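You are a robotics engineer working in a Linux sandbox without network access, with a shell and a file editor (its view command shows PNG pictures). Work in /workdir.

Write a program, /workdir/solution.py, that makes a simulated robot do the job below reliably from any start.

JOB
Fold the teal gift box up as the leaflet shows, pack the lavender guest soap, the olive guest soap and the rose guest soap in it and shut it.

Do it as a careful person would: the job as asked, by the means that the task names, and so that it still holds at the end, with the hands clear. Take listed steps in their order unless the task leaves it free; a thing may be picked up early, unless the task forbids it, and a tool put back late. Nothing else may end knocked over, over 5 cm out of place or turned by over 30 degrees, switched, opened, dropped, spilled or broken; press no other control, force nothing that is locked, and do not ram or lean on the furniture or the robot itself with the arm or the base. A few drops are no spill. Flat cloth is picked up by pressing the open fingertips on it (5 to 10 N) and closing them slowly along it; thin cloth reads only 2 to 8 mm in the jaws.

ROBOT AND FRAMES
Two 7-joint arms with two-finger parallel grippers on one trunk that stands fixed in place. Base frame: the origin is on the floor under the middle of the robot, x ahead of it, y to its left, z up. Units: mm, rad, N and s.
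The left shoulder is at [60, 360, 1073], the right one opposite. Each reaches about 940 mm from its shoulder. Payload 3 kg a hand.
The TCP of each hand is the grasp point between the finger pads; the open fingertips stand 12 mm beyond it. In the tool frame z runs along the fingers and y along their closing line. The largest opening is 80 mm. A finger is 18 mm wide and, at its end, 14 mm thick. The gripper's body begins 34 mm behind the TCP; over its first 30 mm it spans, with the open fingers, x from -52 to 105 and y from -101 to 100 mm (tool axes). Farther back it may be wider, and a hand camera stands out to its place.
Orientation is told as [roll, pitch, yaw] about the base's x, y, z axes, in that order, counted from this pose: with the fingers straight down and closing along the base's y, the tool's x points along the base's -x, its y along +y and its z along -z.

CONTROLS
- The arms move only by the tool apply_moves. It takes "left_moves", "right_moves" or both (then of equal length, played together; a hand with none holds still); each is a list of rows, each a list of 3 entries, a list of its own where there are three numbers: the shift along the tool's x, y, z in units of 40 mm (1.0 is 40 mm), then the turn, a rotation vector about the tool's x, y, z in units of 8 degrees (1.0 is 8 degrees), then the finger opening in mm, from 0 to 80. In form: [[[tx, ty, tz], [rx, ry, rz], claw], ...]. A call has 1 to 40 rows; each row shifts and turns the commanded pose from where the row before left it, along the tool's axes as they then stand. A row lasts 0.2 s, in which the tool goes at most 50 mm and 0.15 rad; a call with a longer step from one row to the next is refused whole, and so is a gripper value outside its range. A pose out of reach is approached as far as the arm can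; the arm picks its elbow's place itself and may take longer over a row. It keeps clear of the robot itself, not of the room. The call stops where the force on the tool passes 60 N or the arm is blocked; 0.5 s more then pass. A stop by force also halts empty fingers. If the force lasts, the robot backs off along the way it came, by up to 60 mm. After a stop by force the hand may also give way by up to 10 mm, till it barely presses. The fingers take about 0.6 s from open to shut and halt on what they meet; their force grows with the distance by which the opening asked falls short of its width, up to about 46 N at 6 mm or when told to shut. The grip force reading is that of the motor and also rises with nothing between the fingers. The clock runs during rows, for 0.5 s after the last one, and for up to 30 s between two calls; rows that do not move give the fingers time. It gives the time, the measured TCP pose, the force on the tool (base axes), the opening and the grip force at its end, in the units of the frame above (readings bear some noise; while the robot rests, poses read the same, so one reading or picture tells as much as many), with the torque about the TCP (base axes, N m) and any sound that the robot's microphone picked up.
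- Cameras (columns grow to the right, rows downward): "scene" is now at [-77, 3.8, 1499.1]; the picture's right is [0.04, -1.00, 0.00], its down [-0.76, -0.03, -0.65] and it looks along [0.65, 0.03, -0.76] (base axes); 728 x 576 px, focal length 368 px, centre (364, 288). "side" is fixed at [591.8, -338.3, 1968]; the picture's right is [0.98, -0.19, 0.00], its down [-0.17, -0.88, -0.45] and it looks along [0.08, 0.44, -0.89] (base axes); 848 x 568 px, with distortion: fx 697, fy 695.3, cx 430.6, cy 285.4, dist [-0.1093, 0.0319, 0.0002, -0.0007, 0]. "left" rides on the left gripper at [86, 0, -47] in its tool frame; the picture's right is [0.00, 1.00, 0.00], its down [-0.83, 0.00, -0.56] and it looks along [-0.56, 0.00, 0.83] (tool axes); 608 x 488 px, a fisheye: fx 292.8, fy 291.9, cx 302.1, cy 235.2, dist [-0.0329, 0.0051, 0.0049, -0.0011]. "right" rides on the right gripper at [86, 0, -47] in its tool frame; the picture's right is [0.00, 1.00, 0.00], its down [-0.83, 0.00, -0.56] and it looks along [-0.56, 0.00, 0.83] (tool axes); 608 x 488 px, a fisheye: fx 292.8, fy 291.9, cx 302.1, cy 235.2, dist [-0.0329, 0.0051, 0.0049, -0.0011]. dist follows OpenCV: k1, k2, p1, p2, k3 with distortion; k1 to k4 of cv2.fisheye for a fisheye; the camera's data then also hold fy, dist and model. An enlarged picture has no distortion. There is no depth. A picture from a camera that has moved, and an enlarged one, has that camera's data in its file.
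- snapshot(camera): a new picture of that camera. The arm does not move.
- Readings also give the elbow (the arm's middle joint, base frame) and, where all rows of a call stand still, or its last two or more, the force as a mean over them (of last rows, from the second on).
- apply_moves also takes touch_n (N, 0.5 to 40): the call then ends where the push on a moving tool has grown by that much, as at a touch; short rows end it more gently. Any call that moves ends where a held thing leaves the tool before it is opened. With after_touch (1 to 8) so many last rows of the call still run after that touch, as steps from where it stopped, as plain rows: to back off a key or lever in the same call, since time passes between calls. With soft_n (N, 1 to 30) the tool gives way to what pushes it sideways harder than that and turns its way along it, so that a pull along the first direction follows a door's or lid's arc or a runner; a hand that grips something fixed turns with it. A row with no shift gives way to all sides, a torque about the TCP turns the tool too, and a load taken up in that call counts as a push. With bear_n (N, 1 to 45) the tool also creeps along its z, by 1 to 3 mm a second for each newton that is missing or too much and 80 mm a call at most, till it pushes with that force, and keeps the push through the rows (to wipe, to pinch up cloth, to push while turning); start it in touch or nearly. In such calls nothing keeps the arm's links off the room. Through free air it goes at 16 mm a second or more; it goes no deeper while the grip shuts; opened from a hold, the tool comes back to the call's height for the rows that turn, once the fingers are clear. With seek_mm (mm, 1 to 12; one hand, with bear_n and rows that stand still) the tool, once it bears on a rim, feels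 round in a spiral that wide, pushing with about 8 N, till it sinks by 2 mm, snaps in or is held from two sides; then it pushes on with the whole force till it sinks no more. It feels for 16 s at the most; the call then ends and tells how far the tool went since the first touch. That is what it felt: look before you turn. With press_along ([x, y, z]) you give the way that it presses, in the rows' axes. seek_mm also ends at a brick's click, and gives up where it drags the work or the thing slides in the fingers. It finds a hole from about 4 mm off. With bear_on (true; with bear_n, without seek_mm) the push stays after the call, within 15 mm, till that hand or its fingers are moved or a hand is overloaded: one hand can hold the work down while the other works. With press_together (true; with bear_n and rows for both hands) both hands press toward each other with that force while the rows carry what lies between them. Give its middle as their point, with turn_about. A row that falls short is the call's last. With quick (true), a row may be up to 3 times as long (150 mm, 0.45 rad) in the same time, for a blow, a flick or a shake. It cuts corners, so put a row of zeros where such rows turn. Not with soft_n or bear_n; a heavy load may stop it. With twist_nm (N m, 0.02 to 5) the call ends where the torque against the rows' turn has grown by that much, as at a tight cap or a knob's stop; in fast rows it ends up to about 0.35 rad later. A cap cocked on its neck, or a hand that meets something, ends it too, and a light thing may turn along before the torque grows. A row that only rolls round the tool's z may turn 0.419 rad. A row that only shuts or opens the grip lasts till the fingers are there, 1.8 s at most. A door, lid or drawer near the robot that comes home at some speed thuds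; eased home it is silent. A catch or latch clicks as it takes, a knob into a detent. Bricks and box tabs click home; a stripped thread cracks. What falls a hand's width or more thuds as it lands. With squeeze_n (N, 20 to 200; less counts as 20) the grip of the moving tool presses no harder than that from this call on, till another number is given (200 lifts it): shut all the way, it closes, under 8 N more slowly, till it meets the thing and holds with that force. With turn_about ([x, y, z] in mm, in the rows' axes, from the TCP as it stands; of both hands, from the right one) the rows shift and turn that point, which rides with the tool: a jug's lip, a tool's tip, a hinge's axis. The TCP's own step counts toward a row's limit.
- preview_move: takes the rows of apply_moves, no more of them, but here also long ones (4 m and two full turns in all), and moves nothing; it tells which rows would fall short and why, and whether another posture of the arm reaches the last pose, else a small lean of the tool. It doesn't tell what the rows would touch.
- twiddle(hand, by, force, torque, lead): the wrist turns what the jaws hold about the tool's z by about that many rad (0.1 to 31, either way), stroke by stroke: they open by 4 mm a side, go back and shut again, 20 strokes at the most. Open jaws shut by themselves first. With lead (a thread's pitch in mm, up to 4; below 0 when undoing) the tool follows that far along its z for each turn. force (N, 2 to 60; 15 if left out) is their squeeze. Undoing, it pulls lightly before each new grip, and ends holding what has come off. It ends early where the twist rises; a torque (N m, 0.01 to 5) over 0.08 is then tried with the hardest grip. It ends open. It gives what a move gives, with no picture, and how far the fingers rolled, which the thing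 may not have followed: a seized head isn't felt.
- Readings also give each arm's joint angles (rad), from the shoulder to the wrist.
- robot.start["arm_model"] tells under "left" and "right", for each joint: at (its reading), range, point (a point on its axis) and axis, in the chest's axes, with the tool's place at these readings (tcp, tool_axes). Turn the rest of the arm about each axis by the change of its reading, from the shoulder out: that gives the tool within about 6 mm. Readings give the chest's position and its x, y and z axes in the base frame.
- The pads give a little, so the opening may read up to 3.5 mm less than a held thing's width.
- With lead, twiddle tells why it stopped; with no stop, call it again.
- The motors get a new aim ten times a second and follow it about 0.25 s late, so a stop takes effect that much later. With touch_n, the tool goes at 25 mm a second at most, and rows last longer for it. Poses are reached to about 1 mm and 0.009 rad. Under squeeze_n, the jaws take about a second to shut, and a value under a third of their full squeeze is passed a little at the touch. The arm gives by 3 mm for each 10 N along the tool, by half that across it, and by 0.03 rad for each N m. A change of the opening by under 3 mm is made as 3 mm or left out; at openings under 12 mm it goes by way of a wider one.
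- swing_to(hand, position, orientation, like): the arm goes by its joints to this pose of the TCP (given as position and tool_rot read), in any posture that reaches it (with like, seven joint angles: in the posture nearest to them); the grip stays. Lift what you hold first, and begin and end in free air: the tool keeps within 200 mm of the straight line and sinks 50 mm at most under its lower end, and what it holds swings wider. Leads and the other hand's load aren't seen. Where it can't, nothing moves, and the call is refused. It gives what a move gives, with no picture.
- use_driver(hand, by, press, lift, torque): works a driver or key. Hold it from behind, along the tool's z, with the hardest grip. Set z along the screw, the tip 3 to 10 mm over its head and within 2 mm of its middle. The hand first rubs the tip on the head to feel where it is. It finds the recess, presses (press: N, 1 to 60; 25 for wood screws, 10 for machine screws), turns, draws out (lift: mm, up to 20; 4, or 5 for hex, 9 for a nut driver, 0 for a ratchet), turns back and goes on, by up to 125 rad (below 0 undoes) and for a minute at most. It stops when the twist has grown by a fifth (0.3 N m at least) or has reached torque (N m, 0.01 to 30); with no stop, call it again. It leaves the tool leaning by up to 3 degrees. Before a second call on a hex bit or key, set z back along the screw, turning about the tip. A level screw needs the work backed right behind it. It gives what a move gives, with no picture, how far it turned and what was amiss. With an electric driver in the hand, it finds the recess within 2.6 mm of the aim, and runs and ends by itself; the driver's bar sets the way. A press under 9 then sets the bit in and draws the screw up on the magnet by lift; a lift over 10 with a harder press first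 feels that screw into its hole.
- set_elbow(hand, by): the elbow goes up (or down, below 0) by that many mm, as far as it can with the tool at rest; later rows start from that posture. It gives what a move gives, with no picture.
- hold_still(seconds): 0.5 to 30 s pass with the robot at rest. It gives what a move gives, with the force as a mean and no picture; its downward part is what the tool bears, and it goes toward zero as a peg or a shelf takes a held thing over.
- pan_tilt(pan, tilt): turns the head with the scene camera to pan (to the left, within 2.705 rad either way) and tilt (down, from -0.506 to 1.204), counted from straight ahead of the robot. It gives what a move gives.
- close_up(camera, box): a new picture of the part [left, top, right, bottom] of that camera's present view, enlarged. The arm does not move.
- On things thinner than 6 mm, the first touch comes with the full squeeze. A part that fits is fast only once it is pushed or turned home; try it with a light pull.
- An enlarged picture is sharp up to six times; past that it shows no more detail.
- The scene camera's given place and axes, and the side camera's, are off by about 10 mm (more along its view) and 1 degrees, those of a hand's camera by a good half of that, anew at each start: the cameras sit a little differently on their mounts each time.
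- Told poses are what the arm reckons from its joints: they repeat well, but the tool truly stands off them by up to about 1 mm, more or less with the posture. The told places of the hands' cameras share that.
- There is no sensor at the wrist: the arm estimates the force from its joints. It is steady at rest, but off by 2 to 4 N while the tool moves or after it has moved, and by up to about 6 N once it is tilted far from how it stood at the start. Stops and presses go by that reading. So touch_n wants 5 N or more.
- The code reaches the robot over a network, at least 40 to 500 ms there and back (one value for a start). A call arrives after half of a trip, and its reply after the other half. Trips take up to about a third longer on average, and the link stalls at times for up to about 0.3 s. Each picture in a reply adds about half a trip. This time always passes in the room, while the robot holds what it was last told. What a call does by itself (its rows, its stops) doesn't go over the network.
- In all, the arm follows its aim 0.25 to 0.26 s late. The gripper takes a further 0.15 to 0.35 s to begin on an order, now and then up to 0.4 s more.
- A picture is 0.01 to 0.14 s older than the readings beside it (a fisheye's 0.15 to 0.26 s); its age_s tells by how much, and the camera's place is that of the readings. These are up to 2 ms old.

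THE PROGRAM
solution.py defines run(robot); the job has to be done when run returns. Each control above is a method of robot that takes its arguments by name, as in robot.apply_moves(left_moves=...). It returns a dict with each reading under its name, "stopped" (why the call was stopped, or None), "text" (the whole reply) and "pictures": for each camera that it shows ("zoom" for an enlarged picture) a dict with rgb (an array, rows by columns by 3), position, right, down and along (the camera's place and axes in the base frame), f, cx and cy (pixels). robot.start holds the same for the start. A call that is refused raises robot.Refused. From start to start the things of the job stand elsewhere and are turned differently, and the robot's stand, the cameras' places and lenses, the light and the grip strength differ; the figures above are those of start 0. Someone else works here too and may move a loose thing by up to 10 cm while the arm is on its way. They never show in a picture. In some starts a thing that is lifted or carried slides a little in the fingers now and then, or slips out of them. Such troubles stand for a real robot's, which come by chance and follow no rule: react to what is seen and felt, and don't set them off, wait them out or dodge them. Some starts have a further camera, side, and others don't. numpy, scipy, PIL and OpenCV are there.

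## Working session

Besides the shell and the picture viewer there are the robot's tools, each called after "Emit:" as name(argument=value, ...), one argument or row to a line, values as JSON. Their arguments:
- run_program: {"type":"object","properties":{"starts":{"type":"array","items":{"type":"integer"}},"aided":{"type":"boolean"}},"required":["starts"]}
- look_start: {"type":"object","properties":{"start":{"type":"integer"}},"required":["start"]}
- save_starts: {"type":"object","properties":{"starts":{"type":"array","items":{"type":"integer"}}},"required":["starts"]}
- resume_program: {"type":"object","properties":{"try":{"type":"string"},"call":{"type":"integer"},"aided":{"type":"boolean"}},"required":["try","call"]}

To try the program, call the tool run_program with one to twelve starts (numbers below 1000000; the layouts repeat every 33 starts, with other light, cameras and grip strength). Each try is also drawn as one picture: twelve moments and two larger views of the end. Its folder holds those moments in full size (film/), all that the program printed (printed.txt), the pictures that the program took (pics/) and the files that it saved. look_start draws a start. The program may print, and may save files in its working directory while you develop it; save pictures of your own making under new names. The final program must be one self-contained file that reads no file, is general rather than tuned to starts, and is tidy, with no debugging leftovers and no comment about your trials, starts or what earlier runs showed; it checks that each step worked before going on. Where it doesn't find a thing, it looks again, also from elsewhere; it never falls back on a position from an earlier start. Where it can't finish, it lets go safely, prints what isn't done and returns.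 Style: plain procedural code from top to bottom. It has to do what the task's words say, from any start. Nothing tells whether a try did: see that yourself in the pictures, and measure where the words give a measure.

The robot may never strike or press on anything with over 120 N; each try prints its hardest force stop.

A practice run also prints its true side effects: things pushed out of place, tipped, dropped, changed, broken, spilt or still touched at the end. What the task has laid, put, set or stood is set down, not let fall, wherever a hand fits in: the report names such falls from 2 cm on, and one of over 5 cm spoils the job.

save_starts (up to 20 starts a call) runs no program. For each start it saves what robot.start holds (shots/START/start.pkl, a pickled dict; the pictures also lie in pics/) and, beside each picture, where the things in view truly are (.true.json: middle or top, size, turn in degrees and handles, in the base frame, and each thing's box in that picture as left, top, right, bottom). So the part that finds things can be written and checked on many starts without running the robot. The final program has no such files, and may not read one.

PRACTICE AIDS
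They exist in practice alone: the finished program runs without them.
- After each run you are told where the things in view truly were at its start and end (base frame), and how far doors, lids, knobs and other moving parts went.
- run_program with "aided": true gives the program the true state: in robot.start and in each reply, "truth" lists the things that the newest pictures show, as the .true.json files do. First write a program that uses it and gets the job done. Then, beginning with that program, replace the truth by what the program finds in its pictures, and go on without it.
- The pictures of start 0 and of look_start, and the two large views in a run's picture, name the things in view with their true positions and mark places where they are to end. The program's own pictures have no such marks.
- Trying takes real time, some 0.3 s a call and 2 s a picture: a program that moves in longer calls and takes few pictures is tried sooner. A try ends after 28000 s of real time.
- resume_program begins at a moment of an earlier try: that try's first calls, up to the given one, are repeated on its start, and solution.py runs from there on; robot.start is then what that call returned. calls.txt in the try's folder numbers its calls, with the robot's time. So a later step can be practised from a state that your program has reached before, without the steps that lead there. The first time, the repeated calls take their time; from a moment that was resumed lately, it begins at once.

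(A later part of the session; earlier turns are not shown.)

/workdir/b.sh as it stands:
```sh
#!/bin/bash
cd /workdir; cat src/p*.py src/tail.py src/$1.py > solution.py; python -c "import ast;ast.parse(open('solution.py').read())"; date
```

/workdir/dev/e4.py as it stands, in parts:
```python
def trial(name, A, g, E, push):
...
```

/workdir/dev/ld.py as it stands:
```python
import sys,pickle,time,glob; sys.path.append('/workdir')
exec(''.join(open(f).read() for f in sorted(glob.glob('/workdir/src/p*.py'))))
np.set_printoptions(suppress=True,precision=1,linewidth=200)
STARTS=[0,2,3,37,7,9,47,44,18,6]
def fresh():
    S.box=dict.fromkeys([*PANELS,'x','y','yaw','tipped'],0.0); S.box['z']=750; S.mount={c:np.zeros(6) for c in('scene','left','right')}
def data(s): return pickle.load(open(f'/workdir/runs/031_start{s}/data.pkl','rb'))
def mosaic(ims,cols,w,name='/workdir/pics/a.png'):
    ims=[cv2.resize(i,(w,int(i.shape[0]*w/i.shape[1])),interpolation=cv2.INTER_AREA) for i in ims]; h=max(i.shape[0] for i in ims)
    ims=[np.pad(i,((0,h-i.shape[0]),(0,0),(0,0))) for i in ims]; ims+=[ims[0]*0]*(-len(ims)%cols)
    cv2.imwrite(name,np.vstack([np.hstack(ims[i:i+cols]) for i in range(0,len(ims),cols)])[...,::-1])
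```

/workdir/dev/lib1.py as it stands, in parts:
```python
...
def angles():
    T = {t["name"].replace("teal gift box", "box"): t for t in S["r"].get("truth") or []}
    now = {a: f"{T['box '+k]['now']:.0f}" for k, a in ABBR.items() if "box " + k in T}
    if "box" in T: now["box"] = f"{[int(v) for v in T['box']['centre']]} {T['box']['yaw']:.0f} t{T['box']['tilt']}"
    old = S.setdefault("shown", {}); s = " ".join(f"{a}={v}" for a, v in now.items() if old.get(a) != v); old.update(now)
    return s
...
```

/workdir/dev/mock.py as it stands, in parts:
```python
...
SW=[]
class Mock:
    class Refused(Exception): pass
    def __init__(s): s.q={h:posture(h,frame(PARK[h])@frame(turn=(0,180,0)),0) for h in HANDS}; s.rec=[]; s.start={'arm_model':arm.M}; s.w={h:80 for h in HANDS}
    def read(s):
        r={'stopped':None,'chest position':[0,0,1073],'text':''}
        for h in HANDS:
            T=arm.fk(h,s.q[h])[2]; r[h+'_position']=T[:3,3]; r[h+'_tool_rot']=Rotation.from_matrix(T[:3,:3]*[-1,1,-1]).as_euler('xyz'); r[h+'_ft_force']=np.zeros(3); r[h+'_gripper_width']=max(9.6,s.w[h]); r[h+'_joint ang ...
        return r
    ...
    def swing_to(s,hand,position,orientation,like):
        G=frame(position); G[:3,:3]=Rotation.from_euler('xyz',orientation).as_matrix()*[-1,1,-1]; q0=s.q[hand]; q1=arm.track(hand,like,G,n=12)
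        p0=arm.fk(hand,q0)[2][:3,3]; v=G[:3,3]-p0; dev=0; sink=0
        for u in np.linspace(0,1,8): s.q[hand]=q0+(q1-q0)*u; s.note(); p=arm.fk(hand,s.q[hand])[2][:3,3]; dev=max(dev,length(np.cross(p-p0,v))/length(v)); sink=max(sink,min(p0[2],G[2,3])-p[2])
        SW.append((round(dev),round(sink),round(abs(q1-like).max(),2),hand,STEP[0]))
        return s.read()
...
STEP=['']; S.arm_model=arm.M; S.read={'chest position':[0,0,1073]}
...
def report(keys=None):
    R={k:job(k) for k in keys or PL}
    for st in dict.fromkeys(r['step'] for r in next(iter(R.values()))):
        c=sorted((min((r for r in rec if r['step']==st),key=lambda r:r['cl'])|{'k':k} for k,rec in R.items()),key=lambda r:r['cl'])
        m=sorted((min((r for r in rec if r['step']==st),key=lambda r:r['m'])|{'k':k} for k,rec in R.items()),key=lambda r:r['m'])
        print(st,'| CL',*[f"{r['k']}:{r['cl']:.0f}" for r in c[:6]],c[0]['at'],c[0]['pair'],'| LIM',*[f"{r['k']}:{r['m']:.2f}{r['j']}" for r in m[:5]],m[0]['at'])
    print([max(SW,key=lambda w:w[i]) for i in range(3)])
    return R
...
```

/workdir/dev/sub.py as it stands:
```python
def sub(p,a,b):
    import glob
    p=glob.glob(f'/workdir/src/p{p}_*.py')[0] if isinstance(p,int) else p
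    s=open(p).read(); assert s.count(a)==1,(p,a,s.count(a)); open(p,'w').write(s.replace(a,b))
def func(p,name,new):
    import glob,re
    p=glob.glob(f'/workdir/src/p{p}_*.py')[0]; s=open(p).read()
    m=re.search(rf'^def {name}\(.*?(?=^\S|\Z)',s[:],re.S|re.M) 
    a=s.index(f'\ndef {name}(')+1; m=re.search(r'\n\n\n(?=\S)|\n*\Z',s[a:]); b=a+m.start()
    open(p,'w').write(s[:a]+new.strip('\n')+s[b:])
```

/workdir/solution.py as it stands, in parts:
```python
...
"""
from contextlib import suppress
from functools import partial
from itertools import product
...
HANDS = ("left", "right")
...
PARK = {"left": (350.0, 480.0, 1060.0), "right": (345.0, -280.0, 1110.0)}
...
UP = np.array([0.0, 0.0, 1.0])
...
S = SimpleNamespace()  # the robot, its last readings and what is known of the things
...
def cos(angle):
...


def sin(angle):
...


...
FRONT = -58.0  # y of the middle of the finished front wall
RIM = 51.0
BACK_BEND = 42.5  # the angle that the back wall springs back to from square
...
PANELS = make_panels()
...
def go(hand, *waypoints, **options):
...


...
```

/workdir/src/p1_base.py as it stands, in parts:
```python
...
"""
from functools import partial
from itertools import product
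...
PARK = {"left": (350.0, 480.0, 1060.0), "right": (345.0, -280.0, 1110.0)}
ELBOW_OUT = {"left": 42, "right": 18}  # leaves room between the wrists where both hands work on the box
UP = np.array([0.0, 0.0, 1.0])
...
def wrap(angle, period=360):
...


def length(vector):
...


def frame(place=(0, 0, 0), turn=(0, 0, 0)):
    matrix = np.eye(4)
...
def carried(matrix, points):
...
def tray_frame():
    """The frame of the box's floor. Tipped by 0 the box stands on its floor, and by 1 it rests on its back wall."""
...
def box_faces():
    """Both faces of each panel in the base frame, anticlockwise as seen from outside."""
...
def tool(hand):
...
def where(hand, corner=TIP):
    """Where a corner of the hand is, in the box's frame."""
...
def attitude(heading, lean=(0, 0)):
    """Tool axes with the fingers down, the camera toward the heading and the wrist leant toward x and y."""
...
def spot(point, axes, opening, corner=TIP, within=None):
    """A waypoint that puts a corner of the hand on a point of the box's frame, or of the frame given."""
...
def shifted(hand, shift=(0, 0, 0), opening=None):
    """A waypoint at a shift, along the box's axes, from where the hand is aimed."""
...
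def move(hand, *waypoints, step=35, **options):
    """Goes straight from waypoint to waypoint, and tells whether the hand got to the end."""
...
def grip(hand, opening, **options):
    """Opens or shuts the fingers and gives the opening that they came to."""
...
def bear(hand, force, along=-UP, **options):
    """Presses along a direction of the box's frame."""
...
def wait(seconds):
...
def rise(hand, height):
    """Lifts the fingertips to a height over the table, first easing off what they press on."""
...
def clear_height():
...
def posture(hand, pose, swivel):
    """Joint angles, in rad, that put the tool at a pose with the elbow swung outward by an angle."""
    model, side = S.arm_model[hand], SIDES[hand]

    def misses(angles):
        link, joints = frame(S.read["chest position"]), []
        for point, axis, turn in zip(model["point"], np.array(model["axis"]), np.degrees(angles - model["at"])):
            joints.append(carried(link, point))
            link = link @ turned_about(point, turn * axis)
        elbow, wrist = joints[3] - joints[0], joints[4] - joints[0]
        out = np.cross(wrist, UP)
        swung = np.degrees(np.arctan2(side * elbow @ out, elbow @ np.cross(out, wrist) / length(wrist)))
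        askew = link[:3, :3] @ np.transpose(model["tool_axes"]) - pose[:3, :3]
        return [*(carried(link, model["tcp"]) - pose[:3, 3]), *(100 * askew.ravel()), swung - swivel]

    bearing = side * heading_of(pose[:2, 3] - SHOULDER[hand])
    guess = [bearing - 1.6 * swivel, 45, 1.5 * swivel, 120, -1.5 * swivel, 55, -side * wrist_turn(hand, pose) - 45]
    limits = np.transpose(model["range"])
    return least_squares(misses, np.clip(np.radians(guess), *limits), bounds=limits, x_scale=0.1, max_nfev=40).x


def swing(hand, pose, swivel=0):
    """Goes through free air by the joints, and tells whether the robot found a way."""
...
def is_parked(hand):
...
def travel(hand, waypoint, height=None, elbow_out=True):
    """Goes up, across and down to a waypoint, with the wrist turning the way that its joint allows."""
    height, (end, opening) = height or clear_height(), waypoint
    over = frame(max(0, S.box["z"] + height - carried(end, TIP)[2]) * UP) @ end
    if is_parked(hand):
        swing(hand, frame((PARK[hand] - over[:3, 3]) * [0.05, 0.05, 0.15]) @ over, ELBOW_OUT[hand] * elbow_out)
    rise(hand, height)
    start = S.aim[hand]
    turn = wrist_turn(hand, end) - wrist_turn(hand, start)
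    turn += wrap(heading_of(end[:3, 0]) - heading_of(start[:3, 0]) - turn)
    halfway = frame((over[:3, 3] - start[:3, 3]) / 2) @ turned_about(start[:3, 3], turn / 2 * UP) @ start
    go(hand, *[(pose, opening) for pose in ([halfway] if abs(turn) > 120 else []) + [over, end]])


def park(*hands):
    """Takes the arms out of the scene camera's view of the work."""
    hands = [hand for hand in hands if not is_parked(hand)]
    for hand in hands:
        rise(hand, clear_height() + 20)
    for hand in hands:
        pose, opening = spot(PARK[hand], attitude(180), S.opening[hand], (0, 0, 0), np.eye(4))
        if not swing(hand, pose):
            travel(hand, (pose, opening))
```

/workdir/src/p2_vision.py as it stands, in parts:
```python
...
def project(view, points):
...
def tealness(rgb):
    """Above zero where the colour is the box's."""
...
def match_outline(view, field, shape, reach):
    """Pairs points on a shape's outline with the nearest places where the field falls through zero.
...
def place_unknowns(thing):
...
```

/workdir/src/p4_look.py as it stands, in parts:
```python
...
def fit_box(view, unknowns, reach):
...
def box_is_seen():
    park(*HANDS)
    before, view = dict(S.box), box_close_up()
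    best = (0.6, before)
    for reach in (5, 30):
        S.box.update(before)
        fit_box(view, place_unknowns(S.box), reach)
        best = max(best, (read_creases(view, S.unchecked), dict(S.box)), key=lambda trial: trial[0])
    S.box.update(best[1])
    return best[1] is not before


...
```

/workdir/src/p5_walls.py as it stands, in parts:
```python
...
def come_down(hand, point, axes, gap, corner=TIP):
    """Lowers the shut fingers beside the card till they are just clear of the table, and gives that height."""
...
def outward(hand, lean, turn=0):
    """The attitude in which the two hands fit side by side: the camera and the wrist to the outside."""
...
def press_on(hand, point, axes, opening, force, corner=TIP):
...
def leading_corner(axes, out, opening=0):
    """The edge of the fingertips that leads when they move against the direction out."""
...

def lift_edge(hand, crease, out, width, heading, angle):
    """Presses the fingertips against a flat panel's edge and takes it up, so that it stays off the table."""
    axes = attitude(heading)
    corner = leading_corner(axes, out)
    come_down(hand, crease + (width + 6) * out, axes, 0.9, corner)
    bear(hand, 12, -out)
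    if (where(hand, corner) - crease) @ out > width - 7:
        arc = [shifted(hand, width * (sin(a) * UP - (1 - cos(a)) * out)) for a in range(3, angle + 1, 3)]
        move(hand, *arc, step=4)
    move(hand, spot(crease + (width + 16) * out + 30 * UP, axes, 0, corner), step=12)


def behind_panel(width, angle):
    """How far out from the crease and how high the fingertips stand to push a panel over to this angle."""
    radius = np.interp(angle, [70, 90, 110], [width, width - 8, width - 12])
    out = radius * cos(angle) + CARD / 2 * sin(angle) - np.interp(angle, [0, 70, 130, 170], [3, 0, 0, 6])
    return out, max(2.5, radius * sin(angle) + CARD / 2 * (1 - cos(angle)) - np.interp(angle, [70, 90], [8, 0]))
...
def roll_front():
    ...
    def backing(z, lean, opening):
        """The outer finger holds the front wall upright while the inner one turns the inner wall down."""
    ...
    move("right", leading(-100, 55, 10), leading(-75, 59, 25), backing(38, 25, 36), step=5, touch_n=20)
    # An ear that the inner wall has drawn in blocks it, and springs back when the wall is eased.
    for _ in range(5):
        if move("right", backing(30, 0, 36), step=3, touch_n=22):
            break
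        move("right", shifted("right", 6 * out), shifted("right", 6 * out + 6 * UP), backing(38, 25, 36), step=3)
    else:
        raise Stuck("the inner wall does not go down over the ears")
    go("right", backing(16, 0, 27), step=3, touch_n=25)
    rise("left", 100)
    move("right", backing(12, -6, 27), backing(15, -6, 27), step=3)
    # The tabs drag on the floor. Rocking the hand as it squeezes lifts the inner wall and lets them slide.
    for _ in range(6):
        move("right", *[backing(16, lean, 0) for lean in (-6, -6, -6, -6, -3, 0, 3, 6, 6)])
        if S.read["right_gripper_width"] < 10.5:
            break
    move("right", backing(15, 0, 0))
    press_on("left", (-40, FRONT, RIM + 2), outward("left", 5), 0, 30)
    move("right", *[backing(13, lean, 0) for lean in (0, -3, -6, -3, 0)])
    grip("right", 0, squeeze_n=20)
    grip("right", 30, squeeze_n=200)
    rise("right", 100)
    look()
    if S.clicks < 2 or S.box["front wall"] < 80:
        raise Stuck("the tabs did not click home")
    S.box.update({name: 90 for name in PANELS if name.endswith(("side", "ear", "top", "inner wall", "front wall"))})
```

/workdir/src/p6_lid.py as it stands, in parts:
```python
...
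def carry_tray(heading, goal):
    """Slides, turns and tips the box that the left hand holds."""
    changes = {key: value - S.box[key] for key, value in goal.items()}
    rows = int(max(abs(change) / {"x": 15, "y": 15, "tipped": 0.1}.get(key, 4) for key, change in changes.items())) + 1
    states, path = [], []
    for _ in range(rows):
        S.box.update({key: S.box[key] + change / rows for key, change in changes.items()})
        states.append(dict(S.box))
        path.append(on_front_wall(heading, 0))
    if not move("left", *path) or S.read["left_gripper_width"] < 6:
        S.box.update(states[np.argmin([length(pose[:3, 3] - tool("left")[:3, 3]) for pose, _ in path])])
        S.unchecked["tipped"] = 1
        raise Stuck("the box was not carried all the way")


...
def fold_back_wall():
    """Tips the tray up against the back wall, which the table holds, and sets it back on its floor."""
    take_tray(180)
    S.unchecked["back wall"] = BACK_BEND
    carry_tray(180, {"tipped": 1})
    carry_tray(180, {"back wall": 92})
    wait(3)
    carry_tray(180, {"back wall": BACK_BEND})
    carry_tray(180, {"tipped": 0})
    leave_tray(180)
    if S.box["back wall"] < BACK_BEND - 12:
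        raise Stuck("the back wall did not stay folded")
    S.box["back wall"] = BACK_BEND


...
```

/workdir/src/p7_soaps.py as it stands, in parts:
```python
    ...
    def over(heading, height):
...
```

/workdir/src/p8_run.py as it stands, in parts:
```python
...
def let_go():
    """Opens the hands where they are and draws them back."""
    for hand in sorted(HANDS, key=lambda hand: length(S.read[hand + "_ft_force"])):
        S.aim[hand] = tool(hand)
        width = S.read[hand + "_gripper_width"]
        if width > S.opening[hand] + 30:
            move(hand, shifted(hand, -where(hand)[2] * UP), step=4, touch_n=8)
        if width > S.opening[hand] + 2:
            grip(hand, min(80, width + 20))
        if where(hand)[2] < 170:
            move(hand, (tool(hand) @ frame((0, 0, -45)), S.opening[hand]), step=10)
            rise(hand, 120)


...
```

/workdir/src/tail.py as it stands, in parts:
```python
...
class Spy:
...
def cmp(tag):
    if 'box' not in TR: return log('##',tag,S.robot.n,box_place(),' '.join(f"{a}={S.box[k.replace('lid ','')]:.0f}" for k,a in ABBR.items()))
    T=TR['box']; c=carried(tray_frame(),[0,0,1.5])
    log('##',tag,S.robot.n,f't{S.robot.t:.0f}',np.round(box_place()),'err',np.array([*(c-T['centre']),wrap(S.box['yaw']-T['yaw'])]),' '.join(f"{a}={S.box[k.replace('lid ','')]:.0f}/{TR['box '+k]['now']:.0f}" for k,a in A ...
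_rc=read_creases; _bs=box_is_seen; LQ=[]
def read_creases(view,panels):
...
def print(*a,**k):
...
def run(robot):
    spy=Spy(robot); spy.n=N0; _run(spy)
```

```bash
cd /workdir && python - <<'F'
exec(open('dev/sub.py').read())
sub(1,"""    limits = np.transpose(model["range"])
    return least_squares(misses, np.clip(np.radians(guess), *limits), bounds=limits, x_scale=0.1, max_nfev=40).x""",
"""    angles = least_squares(misses, np.radians(guess), max_nfev=40).x
    if swivel and angles[1] < 0:  # the shoulder's three joints give the same posture in two ways
        angles[:3] = angles[:3] * [1, -1, 1] + [np.pi, 0, np.pi]
    middle = np.mean(model["range"], 1)
    return middle + wrap(angles - middle, 2 * np.pi)""")
sub(1,"""        swing(hand, frame((PARK[hand] - over[:3, 3]) * [0.05, 0.05, 0.15]) @ over, ELBOW_OUT[hand] * elbow_out)
""","""        way = over[:3, 3] - PARK[hand]
        move(hand, (frame(0.4 * way) @ S.aim[hand], opening), step=45)
        swing(hand, frame(-0.08 * way) @ over, ELBOW_OUT[hand] * elbow_out)
""")
sub(1,"""        if not swing(hand, pose):
            travel(hand, (pose, opening))
""","""        with suppress(Stuck):
            travel(hand, (pose, opening))
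        swing(hand, pose, PARKED_ELBOW[hand])
""")
sub(1,'ELBOW_OUT = {','PARKED_ELBOW = {"left": 60, "right": 0}\nELBOW_OUT = {')
sub(1,'from functools','from contextlib import suppress\nfrom functools')
sub('dev/mock.py',"frame(turn=(0,180,0)),0)","frame(turn=(0,180,0)),PARKED_ELBOW[h])")
sub('dev/mock.py',"print([max(SW,key=lambda w:w[i]) for i in range(3)])","""for h in HANDS:
        W=[w for w in SW if w[3]==h]; print(h,np.percentile([w[:3] for w in W],[50,90,100],axis=0).T.ravel(),[max(W,key=lambda w:w[i])[4:] for i in range(2)])""")
sub('dev/mock.py',"hand,STEP[0]))","hand,STEP[0],q0,q1))")
F
cd dev; time python mock.py
```

```text
fold_side | CL 5:72 44:82 9:82 15:82 47:82 37:82 rise hand-j6 | LIM 6:0.11L1 8:0.13L1 0:0.13L1 18:0.13L1 7:0.14L1 travel
fold_ears | CL 8:37 5:37 47:37 3:37 6:37 37:37 fold_ear j7-j7 | LIM 6:0.13L1 8:0.14L1 0:0.15L1 18:0.15L1 7:0.16L1 travel
roll_front | CL 8:37 6:41 9:53 44:53 47:53 37:53 roll_front j6-j7 | LIM 6:0.11L1 8:0.13L1 0:0.13L1 18:0.14L1 7:0.15L1 travel
bring_tray | CL 3:114 5:143 47:157 15:172 8:233 37:239 travel j6-hand | LIM 3:0.21L4 9:0.21L4 15:0.22L4 18:0.22L1 2:0.22L4 travel
fold_back_wall | CL 3:72 15:119 5:126 47:127 8:192 37:194 rise j6-hand | LIM 9:0.24L4 15:0.25L4 3:0.25L4 18:0.25L4 2:0.25L4 travel
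fold_wing | CL 5:19 47:19 8:19 3:19 37:19 6:19 rise j7-hand | LIM 18:0.09L1 7:0.10L1 9:0.12L1 6:0.14L1 2:0.15L1 travel
fold_flap | CL 5:26 47:28 8:28 37:28 3:28 6:28 lift_edge j6-j7 | LIM 3:0.00R3 7:0.18L1 18:0.20L1 6:0.20L1 9:0.22L1 travel
shut_lid | CL 18:56 15:56 9:56 2:56 3:56 8:56 tuck_flap hand-cam | LIM 3:-0.13R3 15:-0.10R3 2:0.16L1 18:0.17L1 9:0.18L1 travel
left [  8.   67.9 246.    0.    0.  221.    0.    0.    0. ] [('bring_tray', array([-0.3, -0.8, -0.1,  2.8, -0.1,  1.1, -0.3]), array([-2.5,  1.2,  2.3,  2.7, -0.8,  1.5,  0.3])), ('fold_back_wall', array([ 0. , -0.8, -0.4,  2.8, -0.3,  1.2, -0.1]), array([-2.5,  1.2,  2.3,  2.7, -0.8,  1.5,  0.3]))]
right [ 14.  209.  246.    0.  231.7 233.    0.    0.    0. ] [('fold_side', array([-2.1,  1.1,  2.5,  2.7, -0.5,  1.5,  0.8]), array([ 0.3, -0.9,  0. ,  2.7,  0. ,  1.3,  0.3])), ('fold_side', array([-2.1,  1. ,  2.6,  2.7, -0.5,  1.4,  0.8]), array([ 0.3, -0.9,  0. ,  2.7,  0. ,  1.3,  0.3]))]
real	0m49.387s
user	0m48.956s
sys	0m0.171s
```

```bash
cd /workdir && python - <<'F'
exec(open('dev/sub.py').read())
func(1,'park','''
def park(*hands):
    """Takes the arms out of the scene camera's view of the work."""
    hands = [hand for hand in hands if not is_parked(hand)]
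    for hand in hands:
        rise(hand, clear_height() + 20)
    for hand in hands:
        pose, opening = spot(PARK[hand], attitude(180), S.opening[hand], (0, 0, 0), np.eye(4))
        swing(hand, frame(0.4 * (tool(hand)[:3, 3] - PARK[hand])) @ pose, PARKED_ELBOW[hand])
        travel(hand, (pose, opening))
''')
sub(1,'from contextlib import suppress\n','')
sub(1,'PARKED_ELBOW = {"left": 60','PARKED_ELBOW = {"left": 55')
sub(1,"    if is_parked(hand):\n        way = over[:3, 3] - PARK[hand]\n","    way = over[:3, 3] - PARK[hand]\n    if is_parked(hand) and length(way) > 10:\n")
F
cd dev; time python mock.py
```

```text
fold_side | CL 5:72 44:82 9:82 15:82 47:82 37:82 rise hand-j6 | LIM 15:0.23L4 9:0.26L4 3:0.28L4 0:0.28L1 2:0.28L1 travel
fold_ears | CL 8:37 5:37 47:37 3:37 6:37 37:37 fold_ear j7-j7 | LIM 9:0.23L4 15:0.25L4 2:0.27L4 44:0.28L4 3:0.29L4 travel
roll_front | CL 8:37 6:41 9:53 44:53 47:53 37:53 roll_front j6-j7 | LIM 3:0.23R4 9:0.23L4 15:0.24L4 2:0.25L4 44:0.26L4 travel
bring_tray | CL 3:114 5:143 47:157 15:172 8:233 37:239 travel j6-hand | LIM 9:0.22L4 2:0.24L4 15:0.24L4 44:0.26L4 18:0.26L4 travel
fold_back_wall | CL 3:72 15:119 5:126 47:127 8:192 37:194 rise j6-hand | LIM 9:0.29L4 18:0.29L4 2:0.30L4 15:0.31L4 3:0.31L4 travel
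fold_wing | CL 5:19 47:19 8:19 3:19 37:19 6:19 rise j7-hand | LIM 9:0.29L4 18:0.29L4 2:0.30L4 15:0.30L4 3:0.31L4 swing
fold_flap | CL 5:26 47:28 8:28 37:28 3:28 6:28 lift_edge j6-j7 | LIM 3:0.06R3 15:0.32R4 9:0.33L4 5:0.34R4 47:0.34R4 fold_panel
shut_lid | CL 18:56 15:56 9:56 2:56 3:56 8:56 tuck_flap hand-cam | LIM 18:0.28L4 9:0.29L4 2:0.31L4 15:0.31L4 3:0.33L4 tuck_flap
left [ 10.   45.3 157.    0.    0.  126.    0.    0.    0. ] [('fold_back_wall', array([ 0.5,  0.5,  0. ,  1.6, -0. ,  1. ,  0.8]), array([-1.7,  1. ,  2. ,  2.5, -0.9,  1.3,  0.9])), ('fold_back_wall', array([ 0.5,  0.5,  0. ,  1.6, -0. ,  1. ,  0.8]), array([-1.7,  1. ,  2. ,  2.5, -0.9,  1.3,  0.9]))]
right [ 21.  58. 128.   0.  21.  81.   0.   0.   0.] [('fold_flap', array([ 0.5, -0.6,  0. ,  2.7,  0. ,  1. ,  0.5]), array([-1.4,  0.3,  2. ,  2.6, -0.5,  0.8, -0.4])), ('fold_flap', array([ 0.5, -0.6,  0. ,  2.7,  0. ,  1. ,  0.5]), array([-1.4,  0.3,  2. ,  2.6, -0.5,  0.8, -0.4]))]
real	0m46.742s
user	0m46.238s
sys	0m0.275s
```

```bash
cd /workdir && python - <<'F'
exec(open('dev/sub.py').read())
sub(4,'''    for reach in (5, 30):
        S.box.update(before)
        fit_box(view, place_unknowns(S.box), reach)
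        best = max(best, (read_creases(view, S.unchecked), dict(S.box)), key=lambda trial: trial[0])
''','''    panels = {name: angle for name, angle in S.unchecked.items() if name in PANELS}
    for tipped, reach in product((0, 1) if "tipped" in S.unchecked else [S.box["tipped"]], (5, 30)):
        S.box.update(before, tipped=tipped)
        fit_box(view, place_unknowns(S.box), reach)
        best = max(best, (read_creases(view, panels), dict(S.box)), key=lambda trial: trial[0])
''')
sub(6,'"tipped": 0.1}','"tipped": 0.04}')
sub(6,'''    carry_tray(180, {"tipped": 1})
    carry_tray(180, {"back wall": 92})
    wait(3)
    carry_tray(180, {"back wall": BACK_BEND})
    carry_tray(180, {"tipped": 0})
''','''    carry_tray(180, {"tipped": 1, "back wall": 92})
    wait(3)
    carry_tray(180, {"tipped": 0, "back wall": BACK_BEND})
''')
func(5,'lift_edge','''
def lift_edge(hand, crease, out, width, heading, angle):
    """Presses the fingertips against a flat panel's edge and takes it up, so that it stays off the table."""
    axes = attitude(heading, -3 * out[:2])
    corner = leading_corner(axes, out)
    for gap in (0.8, 0.6, 0.4):
        come_down(hand, crease + (width + 6) * out, axes, gap, corner)
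        bear(hand, 12, -out)
        caught = (where(hand, corner) - crease) @ out > width - 8
        if caught:
            arc = [shifted(hand, width * (sin(a) * UP - (1 - cos(a)) * out)) for a in range(3, angle + 1, 3)]
            move(hand, *arc, step=4)
        move(hand, spot(crease + (width + 16) * out + 30 * UP, axes, 0, corner), step=12)
        if caught:
            return
''')
sub(5,'''    go("right", backing(16, 0, 27), step=3, touch_n=25)
''','''    # The robot stops once by itself where the inner wall's edge slides off the finger's pad.
    if not move("right", backing(16, 0, 27), step=3, touch_n=25):
        go("right", backing(16, 0, 27), step=3, touch_n=15)
''')
sub(5,'press_on("left", (-40, FRONT, RIM + 2), outward("left", 5), 0, 30)','press_on("left", (-42, FRONT, RIM + 3), outward("left", 12), 0, 30)')
sub(8,'''            move(hand, (tool(hand) @ frame((0, 0, -45)), S.opening[hand]), step=10)
''','''            move(hand, (tool(hand) @ frame((0, 0, -45)), S.opening[hand]), step=10)
            grip(hand, 80)
''')
sub('src/tail.py',"+S.box['tipped']*(a=='BW')","")
sub('src/tail.py',"spy=Spy(robot); spy.n=N0;","spy=Spy(robot); spy.n=N0; spy.start={'arm_model':None,**spy.start};")
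F
./b.sh m1
```

```text
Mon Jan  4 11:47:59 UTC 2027
```

View /workdir/runs/045_start0/look288.jpg

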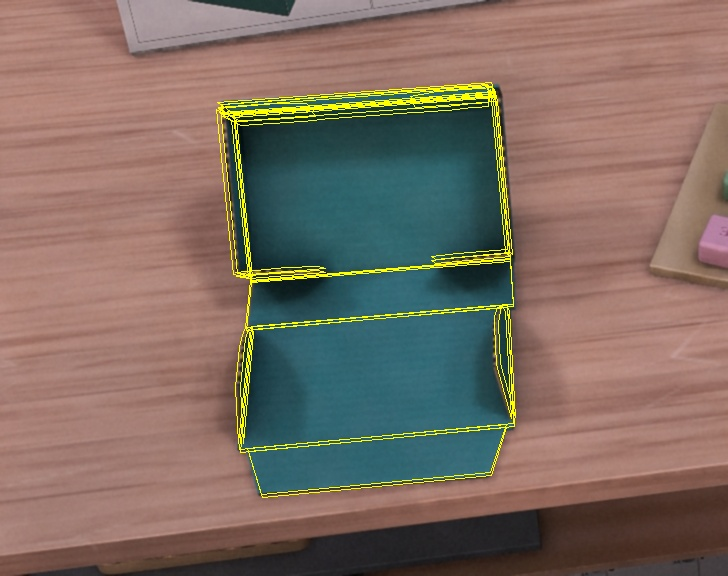

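```bash
cd /workdir/dev && cat t8.py | head -20; cat > t15.py <<'F'
exec(open('ld.py').read())
for n in (211,288):
    v,b,m,TR=pickle.load(open(f'../runs/045_start0/look{n}.pkl','rb')); v.rgb=v.rgb.astype(np.float32); S.mount=m; S.box=b; b.update({'back wall':42.5,'tipped':1})
    print(m['scene'],TR['box'])
    T=TR['box']
    def e(): return np.array([*(carried(tray_frame(),[0,0,1.5])-T['centre']),wrap(S.box['yaw']-T['yaw'])])
    print(e(),match_outline(v,tealness(v.rgb),box_faces,2.5)[1])
    S.box['yaw']=T['yaw']; d=e(); S.box['x']-=d[0]; S.box['y']-=d[1]
    print(e(),match_outline(v,tealness(v.rgb),box_faces,2.5)[1])
    im=v.rgb.astype(np.uint8).copy()
    for f in box_faces(): cv2.polylines(im,[np.round(project(v,f)).astype(np.int32)],True,(255,255,0))
    print(fit_box(v,place_unknowns(S.box),5),e())
t=np.clip(tealness(v.rgb)*3+128,0,255).astype(np.uint8)
mosaic([im[60:520,190:550],np.dstack([t]*3)[60:520,190:550]],2,520)
F
python t15.py
```

```text
exec(open('ld.py').read())
def loadlook(f):
    v,box,mount,TR=pickle.load(open(f,'rb')); v.rgb=v.rgb.astype(np.float32); S.box=box; S.mount=mount; return v,TR
def draw(v,faces=None):
    im=v.rgb.astype(np.uint8).copy()
    for f in faces or box_faces(): cv2.polylines(im,[np.round(project(v,f)).astype(np.int32)],True,(255,255,0))
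    return im
if __name__=='__main__':
    v,TR=loadlook('/workdir/runs/037_start7/look239.pkl')
    print(S.box); print(TR['box'])
    T=TR['box']
    S.box.update({'front wall':90,'tipped':42,'yaw':110})
    c=carried(tray_frame(),[0,0,1.5]); S.box['x']+=T['centre'][0]-c[0]; S.box['y']+=T['centre'][1]-c[1]
    print(box_place()); a=draw(v)
    S.box['tipped']=44
    print(fit_box(v,place_unknowns(S.box),30),box_place())
    print(read_creases(v,['tipped']),box_place(),S.box['tipped'])
    mosaic([a,draw(v)],2,600)
[ -1.3 -13.6  -6.2  -0.3   0.5   0.3] {'name': 'teal gift box', 'centre': [734.0, 247.0, 786.0], 'size': [193.0, 123.0, 3.0], 'yaw': 100.0, 'tilt': 43, 'foot_top_z': [743.0, 829.0]}
[ 0.4  2.1 -0.3  0.6] 0.8811188811188811
[ 0.   0.  -0.3  0. ] 0.6202090592334495
0.8807017543859649 [ 0.4  2.1 -0.3  0.6]
[ -1.3 -13.6  -6.2  -0.3   0.5   0.3] {'name': 'teal gift box', 'centre': [731.0, 264.0, 786.0], 'size': [193.0, 123.0, 3.0], 'yaw': 98.0, 'tilt': 43, 'foot_top_z': [743.0, 828.0]}
[ 0.1  5.  -0.3  1. ] 0.7777777777777778
[ 0.   0.  -0.3  0. ] 0.5017921146953405
0.7683823529411765 [-0.2  4.9 -0.3  1. ]
```

View /workdir/pics/a.png

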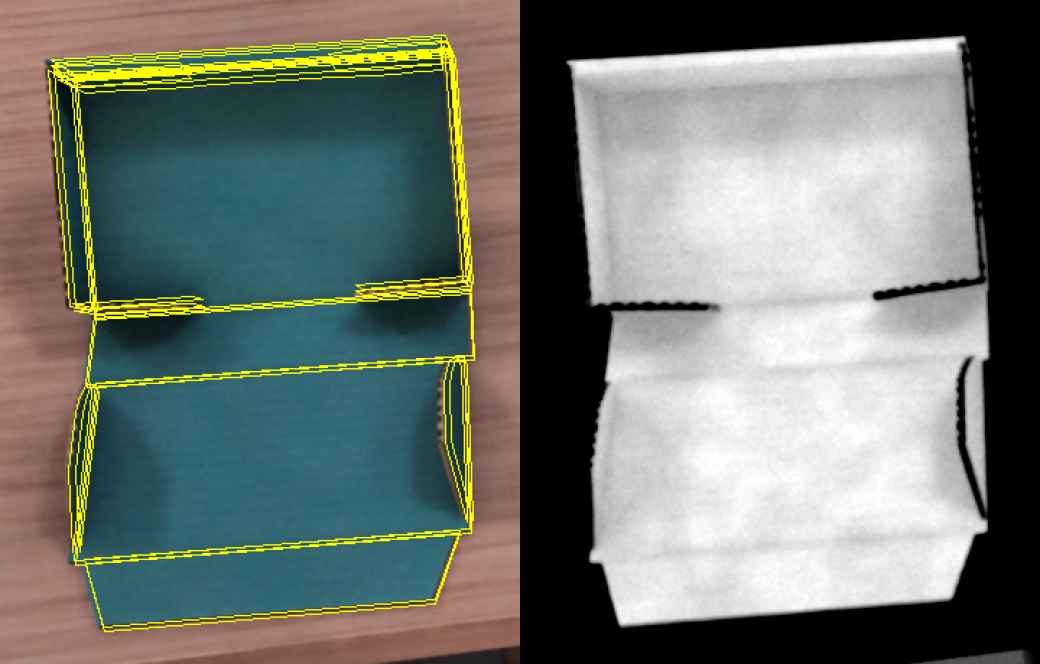

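Emit:
run_program(
  starts=[47,3,0,17],
  aided=true,
)

```text
start 47: the program ran to its end; ended at 1061 s after 458 calls; force stops 0; side effects: gift box on the floor; guest soap lavender was dropped, not set down; lavender guest soap was let fall 106 cm into its place; picture: runs/046_start47/film.png
truly, at the start (base frame, mm): teal gift box middle [600.0, -25.0, 742.0], turned -34.0 degrees; lavender guest soap middle [562.0, -360.0, 761.0], turned -68.0 degrees; teal gift box inside top [601.0, -23.0, 744.0], turned -34.0 degrees; olive guest soap middle [630.0, -336.0, 761.0], turned -71.0 degrees; rose guest soap middle [698.0, -313.0, 761.0], turned -74.0 degrees; teal gift box back wall middle [648.0, 47.0, 742.0], turned to -0.0 degrees (shut 90.0, open 0.0); teal gift box left side middle [500.0, 42.0, 742.0], turned to 0.0 degrees (shut 90.0, open 0.0); teal gift box left back ear middle [547.0, 113.0, 742.0], turned to 0.0 degrees (shut 90.0, open 0.0); teal gift box front wall middle [553.0, -96.0, 742.0], turned to -0.0 degrees (shut 90.0, open 0.0); teal gift box left front ear middle [452.0, -31.0, 742.0], turned to -0.0 degrees (shut 90.0, open 0.0); teal gift box lid middle [692.0, 114.0, 742.0], turned to -0.0 degrees (shut 90.0, open 0.0); teal gift box wall top middle [538.0, -119.0, 742.0], turned to -0.0 degrees (shut 90.0, open 0.0); teal gift box right side middle [701.0, -91.0, 742.0], turned to 0.0 degrees (shut 90.0, open 0.0); teal gift box left lid wing middle [603.0, 177.0, 742.0], turned to 0.0 degrees (shut 90.0, open 0.0); teal gift box right back ear middle [748.0, -20.0, 742.0], turned to 0.0 degrees (shut 90.0, open 0.0); teal gift box inner wall middle [523.0, -141.0, 742.0], turned to -0.0 degrees (shut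 90.0, open 0.0)
truly, at the end (base frame, mm): teal gift box middle [42.0, -261.0, 38.0], turned -76.0 degrees; lavender guest soap middle [52.0, -307.0, 32.0], turned -133.0 degrees; teal gift box inside top [44.0, -261.0, 40.0], turned -76.0 degrees; olive guest soap middle [630.0, -336.0, 761.0], turned -71.0 degrees; rose guest soap middle [698.0, -313.0, 761.0], turned -74.0 degrees; hand towel middle [512.0, -666.0, 1173.0], its own corners [[393.0, -646.0, 1045.0], [626.0, -698.0, 1047.0], [628.0, -675.0, 1055.0], [398.0, -636.0, 1057.0]], 6% lying open
truly, parts that move: teal gift box back wall turns from 90 (shut) to 0 (open) degrees: -0 at the start, -0.6 to 90.5 on the way, 29.9 at the end; teal gift box left side turns from 90 (shut) to 0 (open) degrees: 0 at the start, 0 to 134.6 on the way, 89.3 at the end; teal gift box left back ear turns from 90 (shut) to 0 (open) degrees: 0 at the start, -0.7 to 148.7 on the way, 86.3 at the end; teal gift box front wall turns from 90 (shut) to 0 (open) degrees: -0 at the start, -0 to 90.9 on the way, 89.4 at the end; teal gift box left front ear turns from 90 (shut) to 0 (open) degrees: -0 at the start, -0.7 to 130 on the way, 89.6 at the end; teal gift box lid turns from 90 (shut) to 0 (open) degrees: -0 at the start, -0.4 to 0.5 on the way, -0.2 at the end; teal gift box wall top turns from 90 (shut) to 0 (open) degrees: -0 at the start, -0 to 98 on the way, 86.7 at the end; teal gift box right side turns from 90 (shut) to 0 (open) degrees: 0 at the start, 0 to 135.8 on the way, 88.9 at the end
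pack_soap: the box is not to be seen as it should be
pack_soap: the box is not to be seen as it should be
pack_soap: the box is not to be seen as it should be
pack_soap: the box is not to be seen as it should be
Not done: packing the lavender soap, packing the olive soap, packing the rose soap, checking that all soaps are in, shutting the lid

start 3: the program ran to its end; ended at 1081 s after 443 calls; force stops 0; side effects: none; picture: runs/046_start3/film.png
truly, at the start (base frame, mm): teal gift box middle [502.0, -53.0, 750.0], turned -85.0 degrees; lavender guest soap middle [589.0, -343.0, 769.0], turned 93.0 degrees; teal gift box inside top [504.0, -53.0, 751.0], turned -85.0 degrees; olive guest soap middle [517.0, -342.0, 769.0], turned 90.0 degrees; rose guest soap middle [445.0, -341.0, 769.0], turned 87.0 degrees; soap drying board middle [517.0, -342.0, 753.0], turned 90.0 degrees; hand towel middle [384.0, -671.0, 1181.0], its own corners [[267.0, -643.0, 1053.0], [495.0, -712.0, 1055.0], [499.0, -689.0, 1063.0], [273.0, -633.0, 1064.0]], 6% lying open; teal gift box front wall middle [417.0, -60.0, 750.0], turned to -0.0 degrees (shut 90.0, open 0.0); teal gift box wall top middle [389.0, -62.0, 750.0], turned to -0.0 degrees (shut 90.0, open 0.0); teal gift box left side middle [493.0, 67.0, 750.0], turned to 0.0 degrees (shut 90.0, open 0.0); teal gift box back wall middle [588.0, -46.0, 750.0], turned to -0.0 degrees (shut 90.0, open 0.0); teal gift box left front ear middle [405.0, 60.0, 750.0], turned to -0.0 degrees (shut 90.0, open 0.0); teal gift box inner wall middle [363.0, -64.0, 750.0], turned to -0.0 degrees (shut 90.0, open 0.0); teal gift box left back ear middle [577.0, 74.0, 750.0], turned to 0.0 degrees (shut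 90.0, open 0.0); teal gift box right side middle [512.0, -173.0, 750.0], turned to 0.0 degrees (shut 90.0, open 0.0); teal gift box right front ear middle [425.0, -180.0, 750.0], turned to -0.0 degrees (shut 90.0, open 0.0)
truly, at the end (base frame, mm): teal gift box middle [560.0, -74.0, 750.0], turned -5.0 degrees; lavender guest soap middle [604.0, -71.0, 762.0], turned 86.0 degrees; teal gift box inside top [560.0, -73.0, 751.0], turned -5.0 degrees; olive guest soap middle [560.0, -71.0, 762.0], turned 85.0 degrees; rose guest soap middle [516.0, -68.0, 762.0], turned 85.0 degrees; teal gift box left front ear middle [487.0, -127.0, 774.0], turned to 89.6 degrees (shut 90.0, open 0.0); hand towel middle [384.0, -671.0, 1181.0], its own corners [[267.0, -643.0, 1053.0], [495.0, -712.0, 1055.0], [499.0, -689.0, 1063.0], [273.0, -633.0, 1064.0]], 6% lying open; soap drying board middle [517.0, -342.0, 753.0], turned 90.0 degrees; teal gift box wall top middle [555.0, -133.0, 798.0], turned to 84.5 degrees (shut 90.0, open 0.0); teal gift box left lid wing middle [471.0, -63.0, 780.0], turned to 99.0 degrees (shut 90.0, open 0.0); teal gift box left side middle [463.0, -67.0, 774.0], turned to 89.2 degrees (shut 90.0, open 0.0); teal gift box front wall middle [555.0, -136.0, 774.0], turned to 89.4 degrees (shut 90.0, open 0.0); teal gift box lid flap middle [555.0, -124.0, 778.0], turned to 87.0 degrees (shut 90.0, open 0.0); teal gift box inner wall middle [555.0, -129.0, 775.0], turned to 94.6 degrees (shut 90.0, open 0.0); teal gift box lid middle [560.0, -67.0, 798.0], turned to 92.6 degrees (shut 90.0, open 0.0)
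truly, parts that move: teal gift box front wall turns from 90 (shut) to 0 (open) degrees: -0 at the start, -0 to 92.8 on the way, 89.4 at the end; teal gift box wall top turns from 90 (shut) to 0 (open) degrees: -0 at the start, -0 to 98.5 on the way, 84.5 at the end; teal gift box left side turns from 90 (shut) to 0 (open) degrees: 0 at the start, 0 to 135.4 on the way, 89.2 at the end; teal gift box back wall turns from 90 (shut) to 0 (open) degrees: -0 at the start, -0.6 to 90.5 on the way, 87.4 at the end; teal gift box left front ear turns from 90 (shut) to 0 (open) degrees: -0 at the start, -2.1 to 130.4 on the way, 89.6 at the end; teal gift box inner wall turns from 90 (shut) to 0 (open) degrees: -0 at the start, -0 to 110.3 on the way, 94.6 at the end; teal gift box left back ear turns from 90 (shut) to 0 (open) degrees: 0 at the start, -2 to 150.1 on the way, 89.5 at the end; teal gift box right side turns from 90 (shut) to 0 (open) degrees: 0 at the start, 0 to 133.4 on the way, 89.2 at the end
The box is folded, packed and shut.

start 0: the program ran to its end; ended at 1647 s after 707 calls; force stops 1, the hardest at 64 N; side effects: none; picture: runs/046_start0/film.png
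truly, at the start (base frame, mm): teal gift box middle [627.0, 318.0, 744.0], turned -25.0 degrees; lavender guest soap middle [842.0, -42.0, 763.0], turned 80.0 degrees; teal gift box inside top [628.0, 320.0, 746.0], turned -25.0 degrees; olive guest soap middle [772.0, -26.0, 763.0], turned 77.0 degrees; rose guest soap middle [702.0, -10.0, 763.0], turned 74.0 degrees; teal gift box left front ear middle [480.0, 291.0, 744.0], turned to -0.0 degrees (shut 90.0, open 0.0); teal gift box left side middle [518.0, 370.0, 744.0], turned to 0.0 degrees (shut 90.0, open 0.0); teal gift box front wall middle [590.0, 241.0, 744.0], turned to -0.0 degrees (shut 90.0, open 0.0); teal gift box wall top middle [578.0, 216.0, 744.0], turned to -0.0 degrees (shut 90.0, open 0.0); teal gift box inner wall middle [567.0, 192.0, 744.0], turned to -0.0 degrees (shut 90.0, open 0.0); teal gift box left back ear middle [555.0, 447.0, 744.0], turned to 0.0 degrees (shut 90.0, open 0.0); teal gift box back wall middle [664.0, 396.0, 744.0], turned to -0.0 degrees (shut 90.0, open 0.0); teal gift box right front ear middle [698.0, 188.0, 744.0], turned to -0.0 degrees (shut 90.0, open 0.0); teal gift box right side middle [736.0, 267.0, 744.0], turned to 0.0 degrees (shut 90.0, open 0.0); teal gift box left lid wing middle [600.0, 518.0, 744.0], turned to 0.0 degrees (shut 90.0, open 0.0); teal gift box lid middle [698.0, 469.0, 744.0], turned to -0.0 degrees (shut 90.0, open 0.0)
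truly, at the end (base frame, mm): teal gift box middle [558.0, -3.0, 744.0], turned 9.0 degrees; lavender guest soap middle [602.0, 3.0, 756.0], turned -81.0 degrees; teal gift box inside top [557.0, -2.0, 746.0], turned 9.0 degrees; olive guest soap middle [559.0, 2.0, 756.0], turned 101.0 degrees; rose guest soap middle [518.0, -9.0, 756.0], turned 101.0 degrees; teal gift box left front ear middle [500.0, -72.0, 769.0], turned to 89.6 degrees (shut 90.0, open 0.0); hand towel middle [774.0, -368.0, 1175.0], its own corners [[656.0, -394.0, 1047.0], [892.0, -356.0, 1049.0], [885.0, -334.0, 1057.0], [657.0, -382.0, 1059.0]], 6% lying open; teal gift box wall top middle [567.0, -61.0, 792.0], turned to 89.8 degrees (shut 90.0, open 0.0); teal gift box left side middle [462.0, -18.0, 768.0], turned to 89.2 degrees (shut 90.0, open 0.0)
truly, parts that move: teal gift box left front ear turns from 90 (shut) to 0 (open) degrees: -0 at the start, -1.7 to 125.9 on the way, 89.6 at the end; teal gift box left side turns from 90 (shut) to 0 (open) degrees: 0 at the start, 0 to 135.2 on the way, 89.2 at the end; teal gift box front wall turns from 90 (shut) to 0 (open) degrees: -0 at the start, -0.2 to 94.2 on the way, 89.4 at the end; teal gift box wall top turns from 90 (shut) to 0 (open) degrees: -0 at the start, -2.8 to 112.2 on the way, 89.8 at the end; teal gift box inner wall turns from 90 (shut) to 0 (open) degrees: -0 at the start, -2.3 to 107.3 on the way, 89.3 at the end; teal gift box left back ear turns from 90 (shut) to 0 (open) degrees: 0 at the start, -1.7 to 148.9 on the way, 87.1 at the end; teal gift box back wall turns from 90 (shut) to 0 (open) degrees: -0 at the start, -0.7 to 90.5 on the way, 30.1 at the end; teal gift box right front ear turns from 90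 (shut) to 0 (open) degrees: -0 at the start, -1.7 to 149.7 on the way, 89.6 at the end
roll_front: the tabs did not click home
roll_front: the tabs did not click home
roll_front: the inner wall does not go down over the ears
shut_lid: the box is not to be seen as it should be
shut_lid: the box is not to be seen as it should be
shut_lid: the box is not to be seen as it should be
shut_lid: the box is not to be seen as it should be
Not done: shutting the lid

start 17: the program ran to its end; ended at 967 s after 477 calls; force stops 0; side effects: none; picture: runs/046_start17/film.png
truly, at the start (base frame, mm): teal gift box middle [552.0, 159.0, 736.0], turned 18.0 degrees; lavender guest soap middle [504.0, -148.0, 755.0], turned -73.0 degrees; teal gift box inside top [552.0, 161.0, 737.0], turned 18.0 degrees; olive guest soap middle [574.0, -131.0, 755.0], turned -76.0 degrees; rose guest soap middle [644.0, -114.0, 755.0], turned -79.0 degrees; teal gift box back wall middle [527.0, 241.0, 736.0], turned to -0.0 degrees (shut 90.0, open 0.0); teal gift box lid middle [502.0, 318.0, 736.0], turned to -0.0 degrees (shut 90.0, open 0.0); teal gift box left back ear middle [412.0, 204.0, 736.0], turned to 0.0 degrees (shut 90.0, open 0.0); teal gift box left lid wing middle [397.0, 287.0, 736.0], turned to 0.0 degrees (shut 90.0, open 0.0); teal gift box left side middle [437.0, 123.0, 736.0], turned to 0.0 degrees (shut 90.0, open 0.0); hand towel middle [587.0, -412.0, 1167.0], its own corners [[468.0, -430.0, 1039.0], [706.0, -409.0, 1041.0], [701.0, -386.0, 1049.0], [470.0, -419.0, 1050.0]], 6% lying open; teal gift box lid flap middle [479.0, 390.0, 736.0], turned to 0.0 degrees (shut 90.0, open 0.0); teal gift box right back ear middle [642.0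, 277.0, 736.0], turned to 0.0 degrees (shut 90.0, open 0.0); teal gift box right lid wing middle [606.0, 353.0, 736.0], turned to 0.0 degrees (shut 90.0, open 0.0); teal gift box front wall middle [578.0, 77.0, 736.0], turned to -0.0 degrees (shut 90.0, open 0.0); teal gift box right side middle [667.0, 195.0, 736.0], turned to 0.0 degrees (shut 90.0, open 0.0)
truly, at the end (base frame, mm): teal gift box middle [512.0, 127.0, 736.0], turned 12.0 degrees; lavender guest soap middle [554.0, 142.0, 748.0], turned -78.0 degrees; teal gift box inside top [511.0, 129.0, 737.0], turned 12.0 degrees; olive guest soap middle [511.0, 131.0, 748.0], turned -78.0 degrees; rose guest soap middle [468.0, 123.0, 748.0], turned -78.0 degrees; hand towel middle [587.0, -412.0, 1167.0], its own corners [[468.0, -430.0, 1039.0], [706.0, -409.0, 1041.0], [701.0, -386.0, 1049.0], [470.0, -419.0, 1050.0]], 6% lying open; teal gift box left back ear middle [431.0, 170.0, 760.0], turned to 89.4 degrees (shut 90.0, open 0.0); teal gift box back wall middle [499.0, 189.0, 760.0], turned to 87.4 degrees (shut 90.0, open 0.0)
truly, parts that move: teal gift box back wall turns from 90 (shut) to 0 (open) degrees: -0 at the start, -0.6 to 90.5 on the way, 87.4 at the end; teal gift box lid turns from 90 (shut) to 0 (open) degrees: -0 at the start, -0.4 to 92.1 on the way, 92.1 at the end; teal gift box left back ear turns from 90 (shut) to 0 (open) degrees: 0 at the start, -1.9 to 148.7 on the way, 89.4 at the end; teal gift box left lid wing turns from 90 (shut) to 0 (open) degrees: 0 at the start, 0 to 171.4 on the way, 99.7 at the end; teal gift box left side turns from 90 (shut) to 0 (open) degrees: 0 at the start, 0 to 135.3 on the way, 89.1 at the end; teal gift box lid flap turns from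 90 (shut) to 0 (open) degrees: 0 at the start, 0 to 122.4 on the way, 87.4 at the end; teal gift box right back ear turns from 90 (shut) to 0 (open) degrees: 0 at the start, -0.8 to 150.3 on the way, 89.4 at the end; teal gift box right lid wing turns from 90 (shut) to 0 (open) degrees: 0 at the start, 0 to 170.3 on the way, 98.4 at the end
The box is folded, packed and shut.
```

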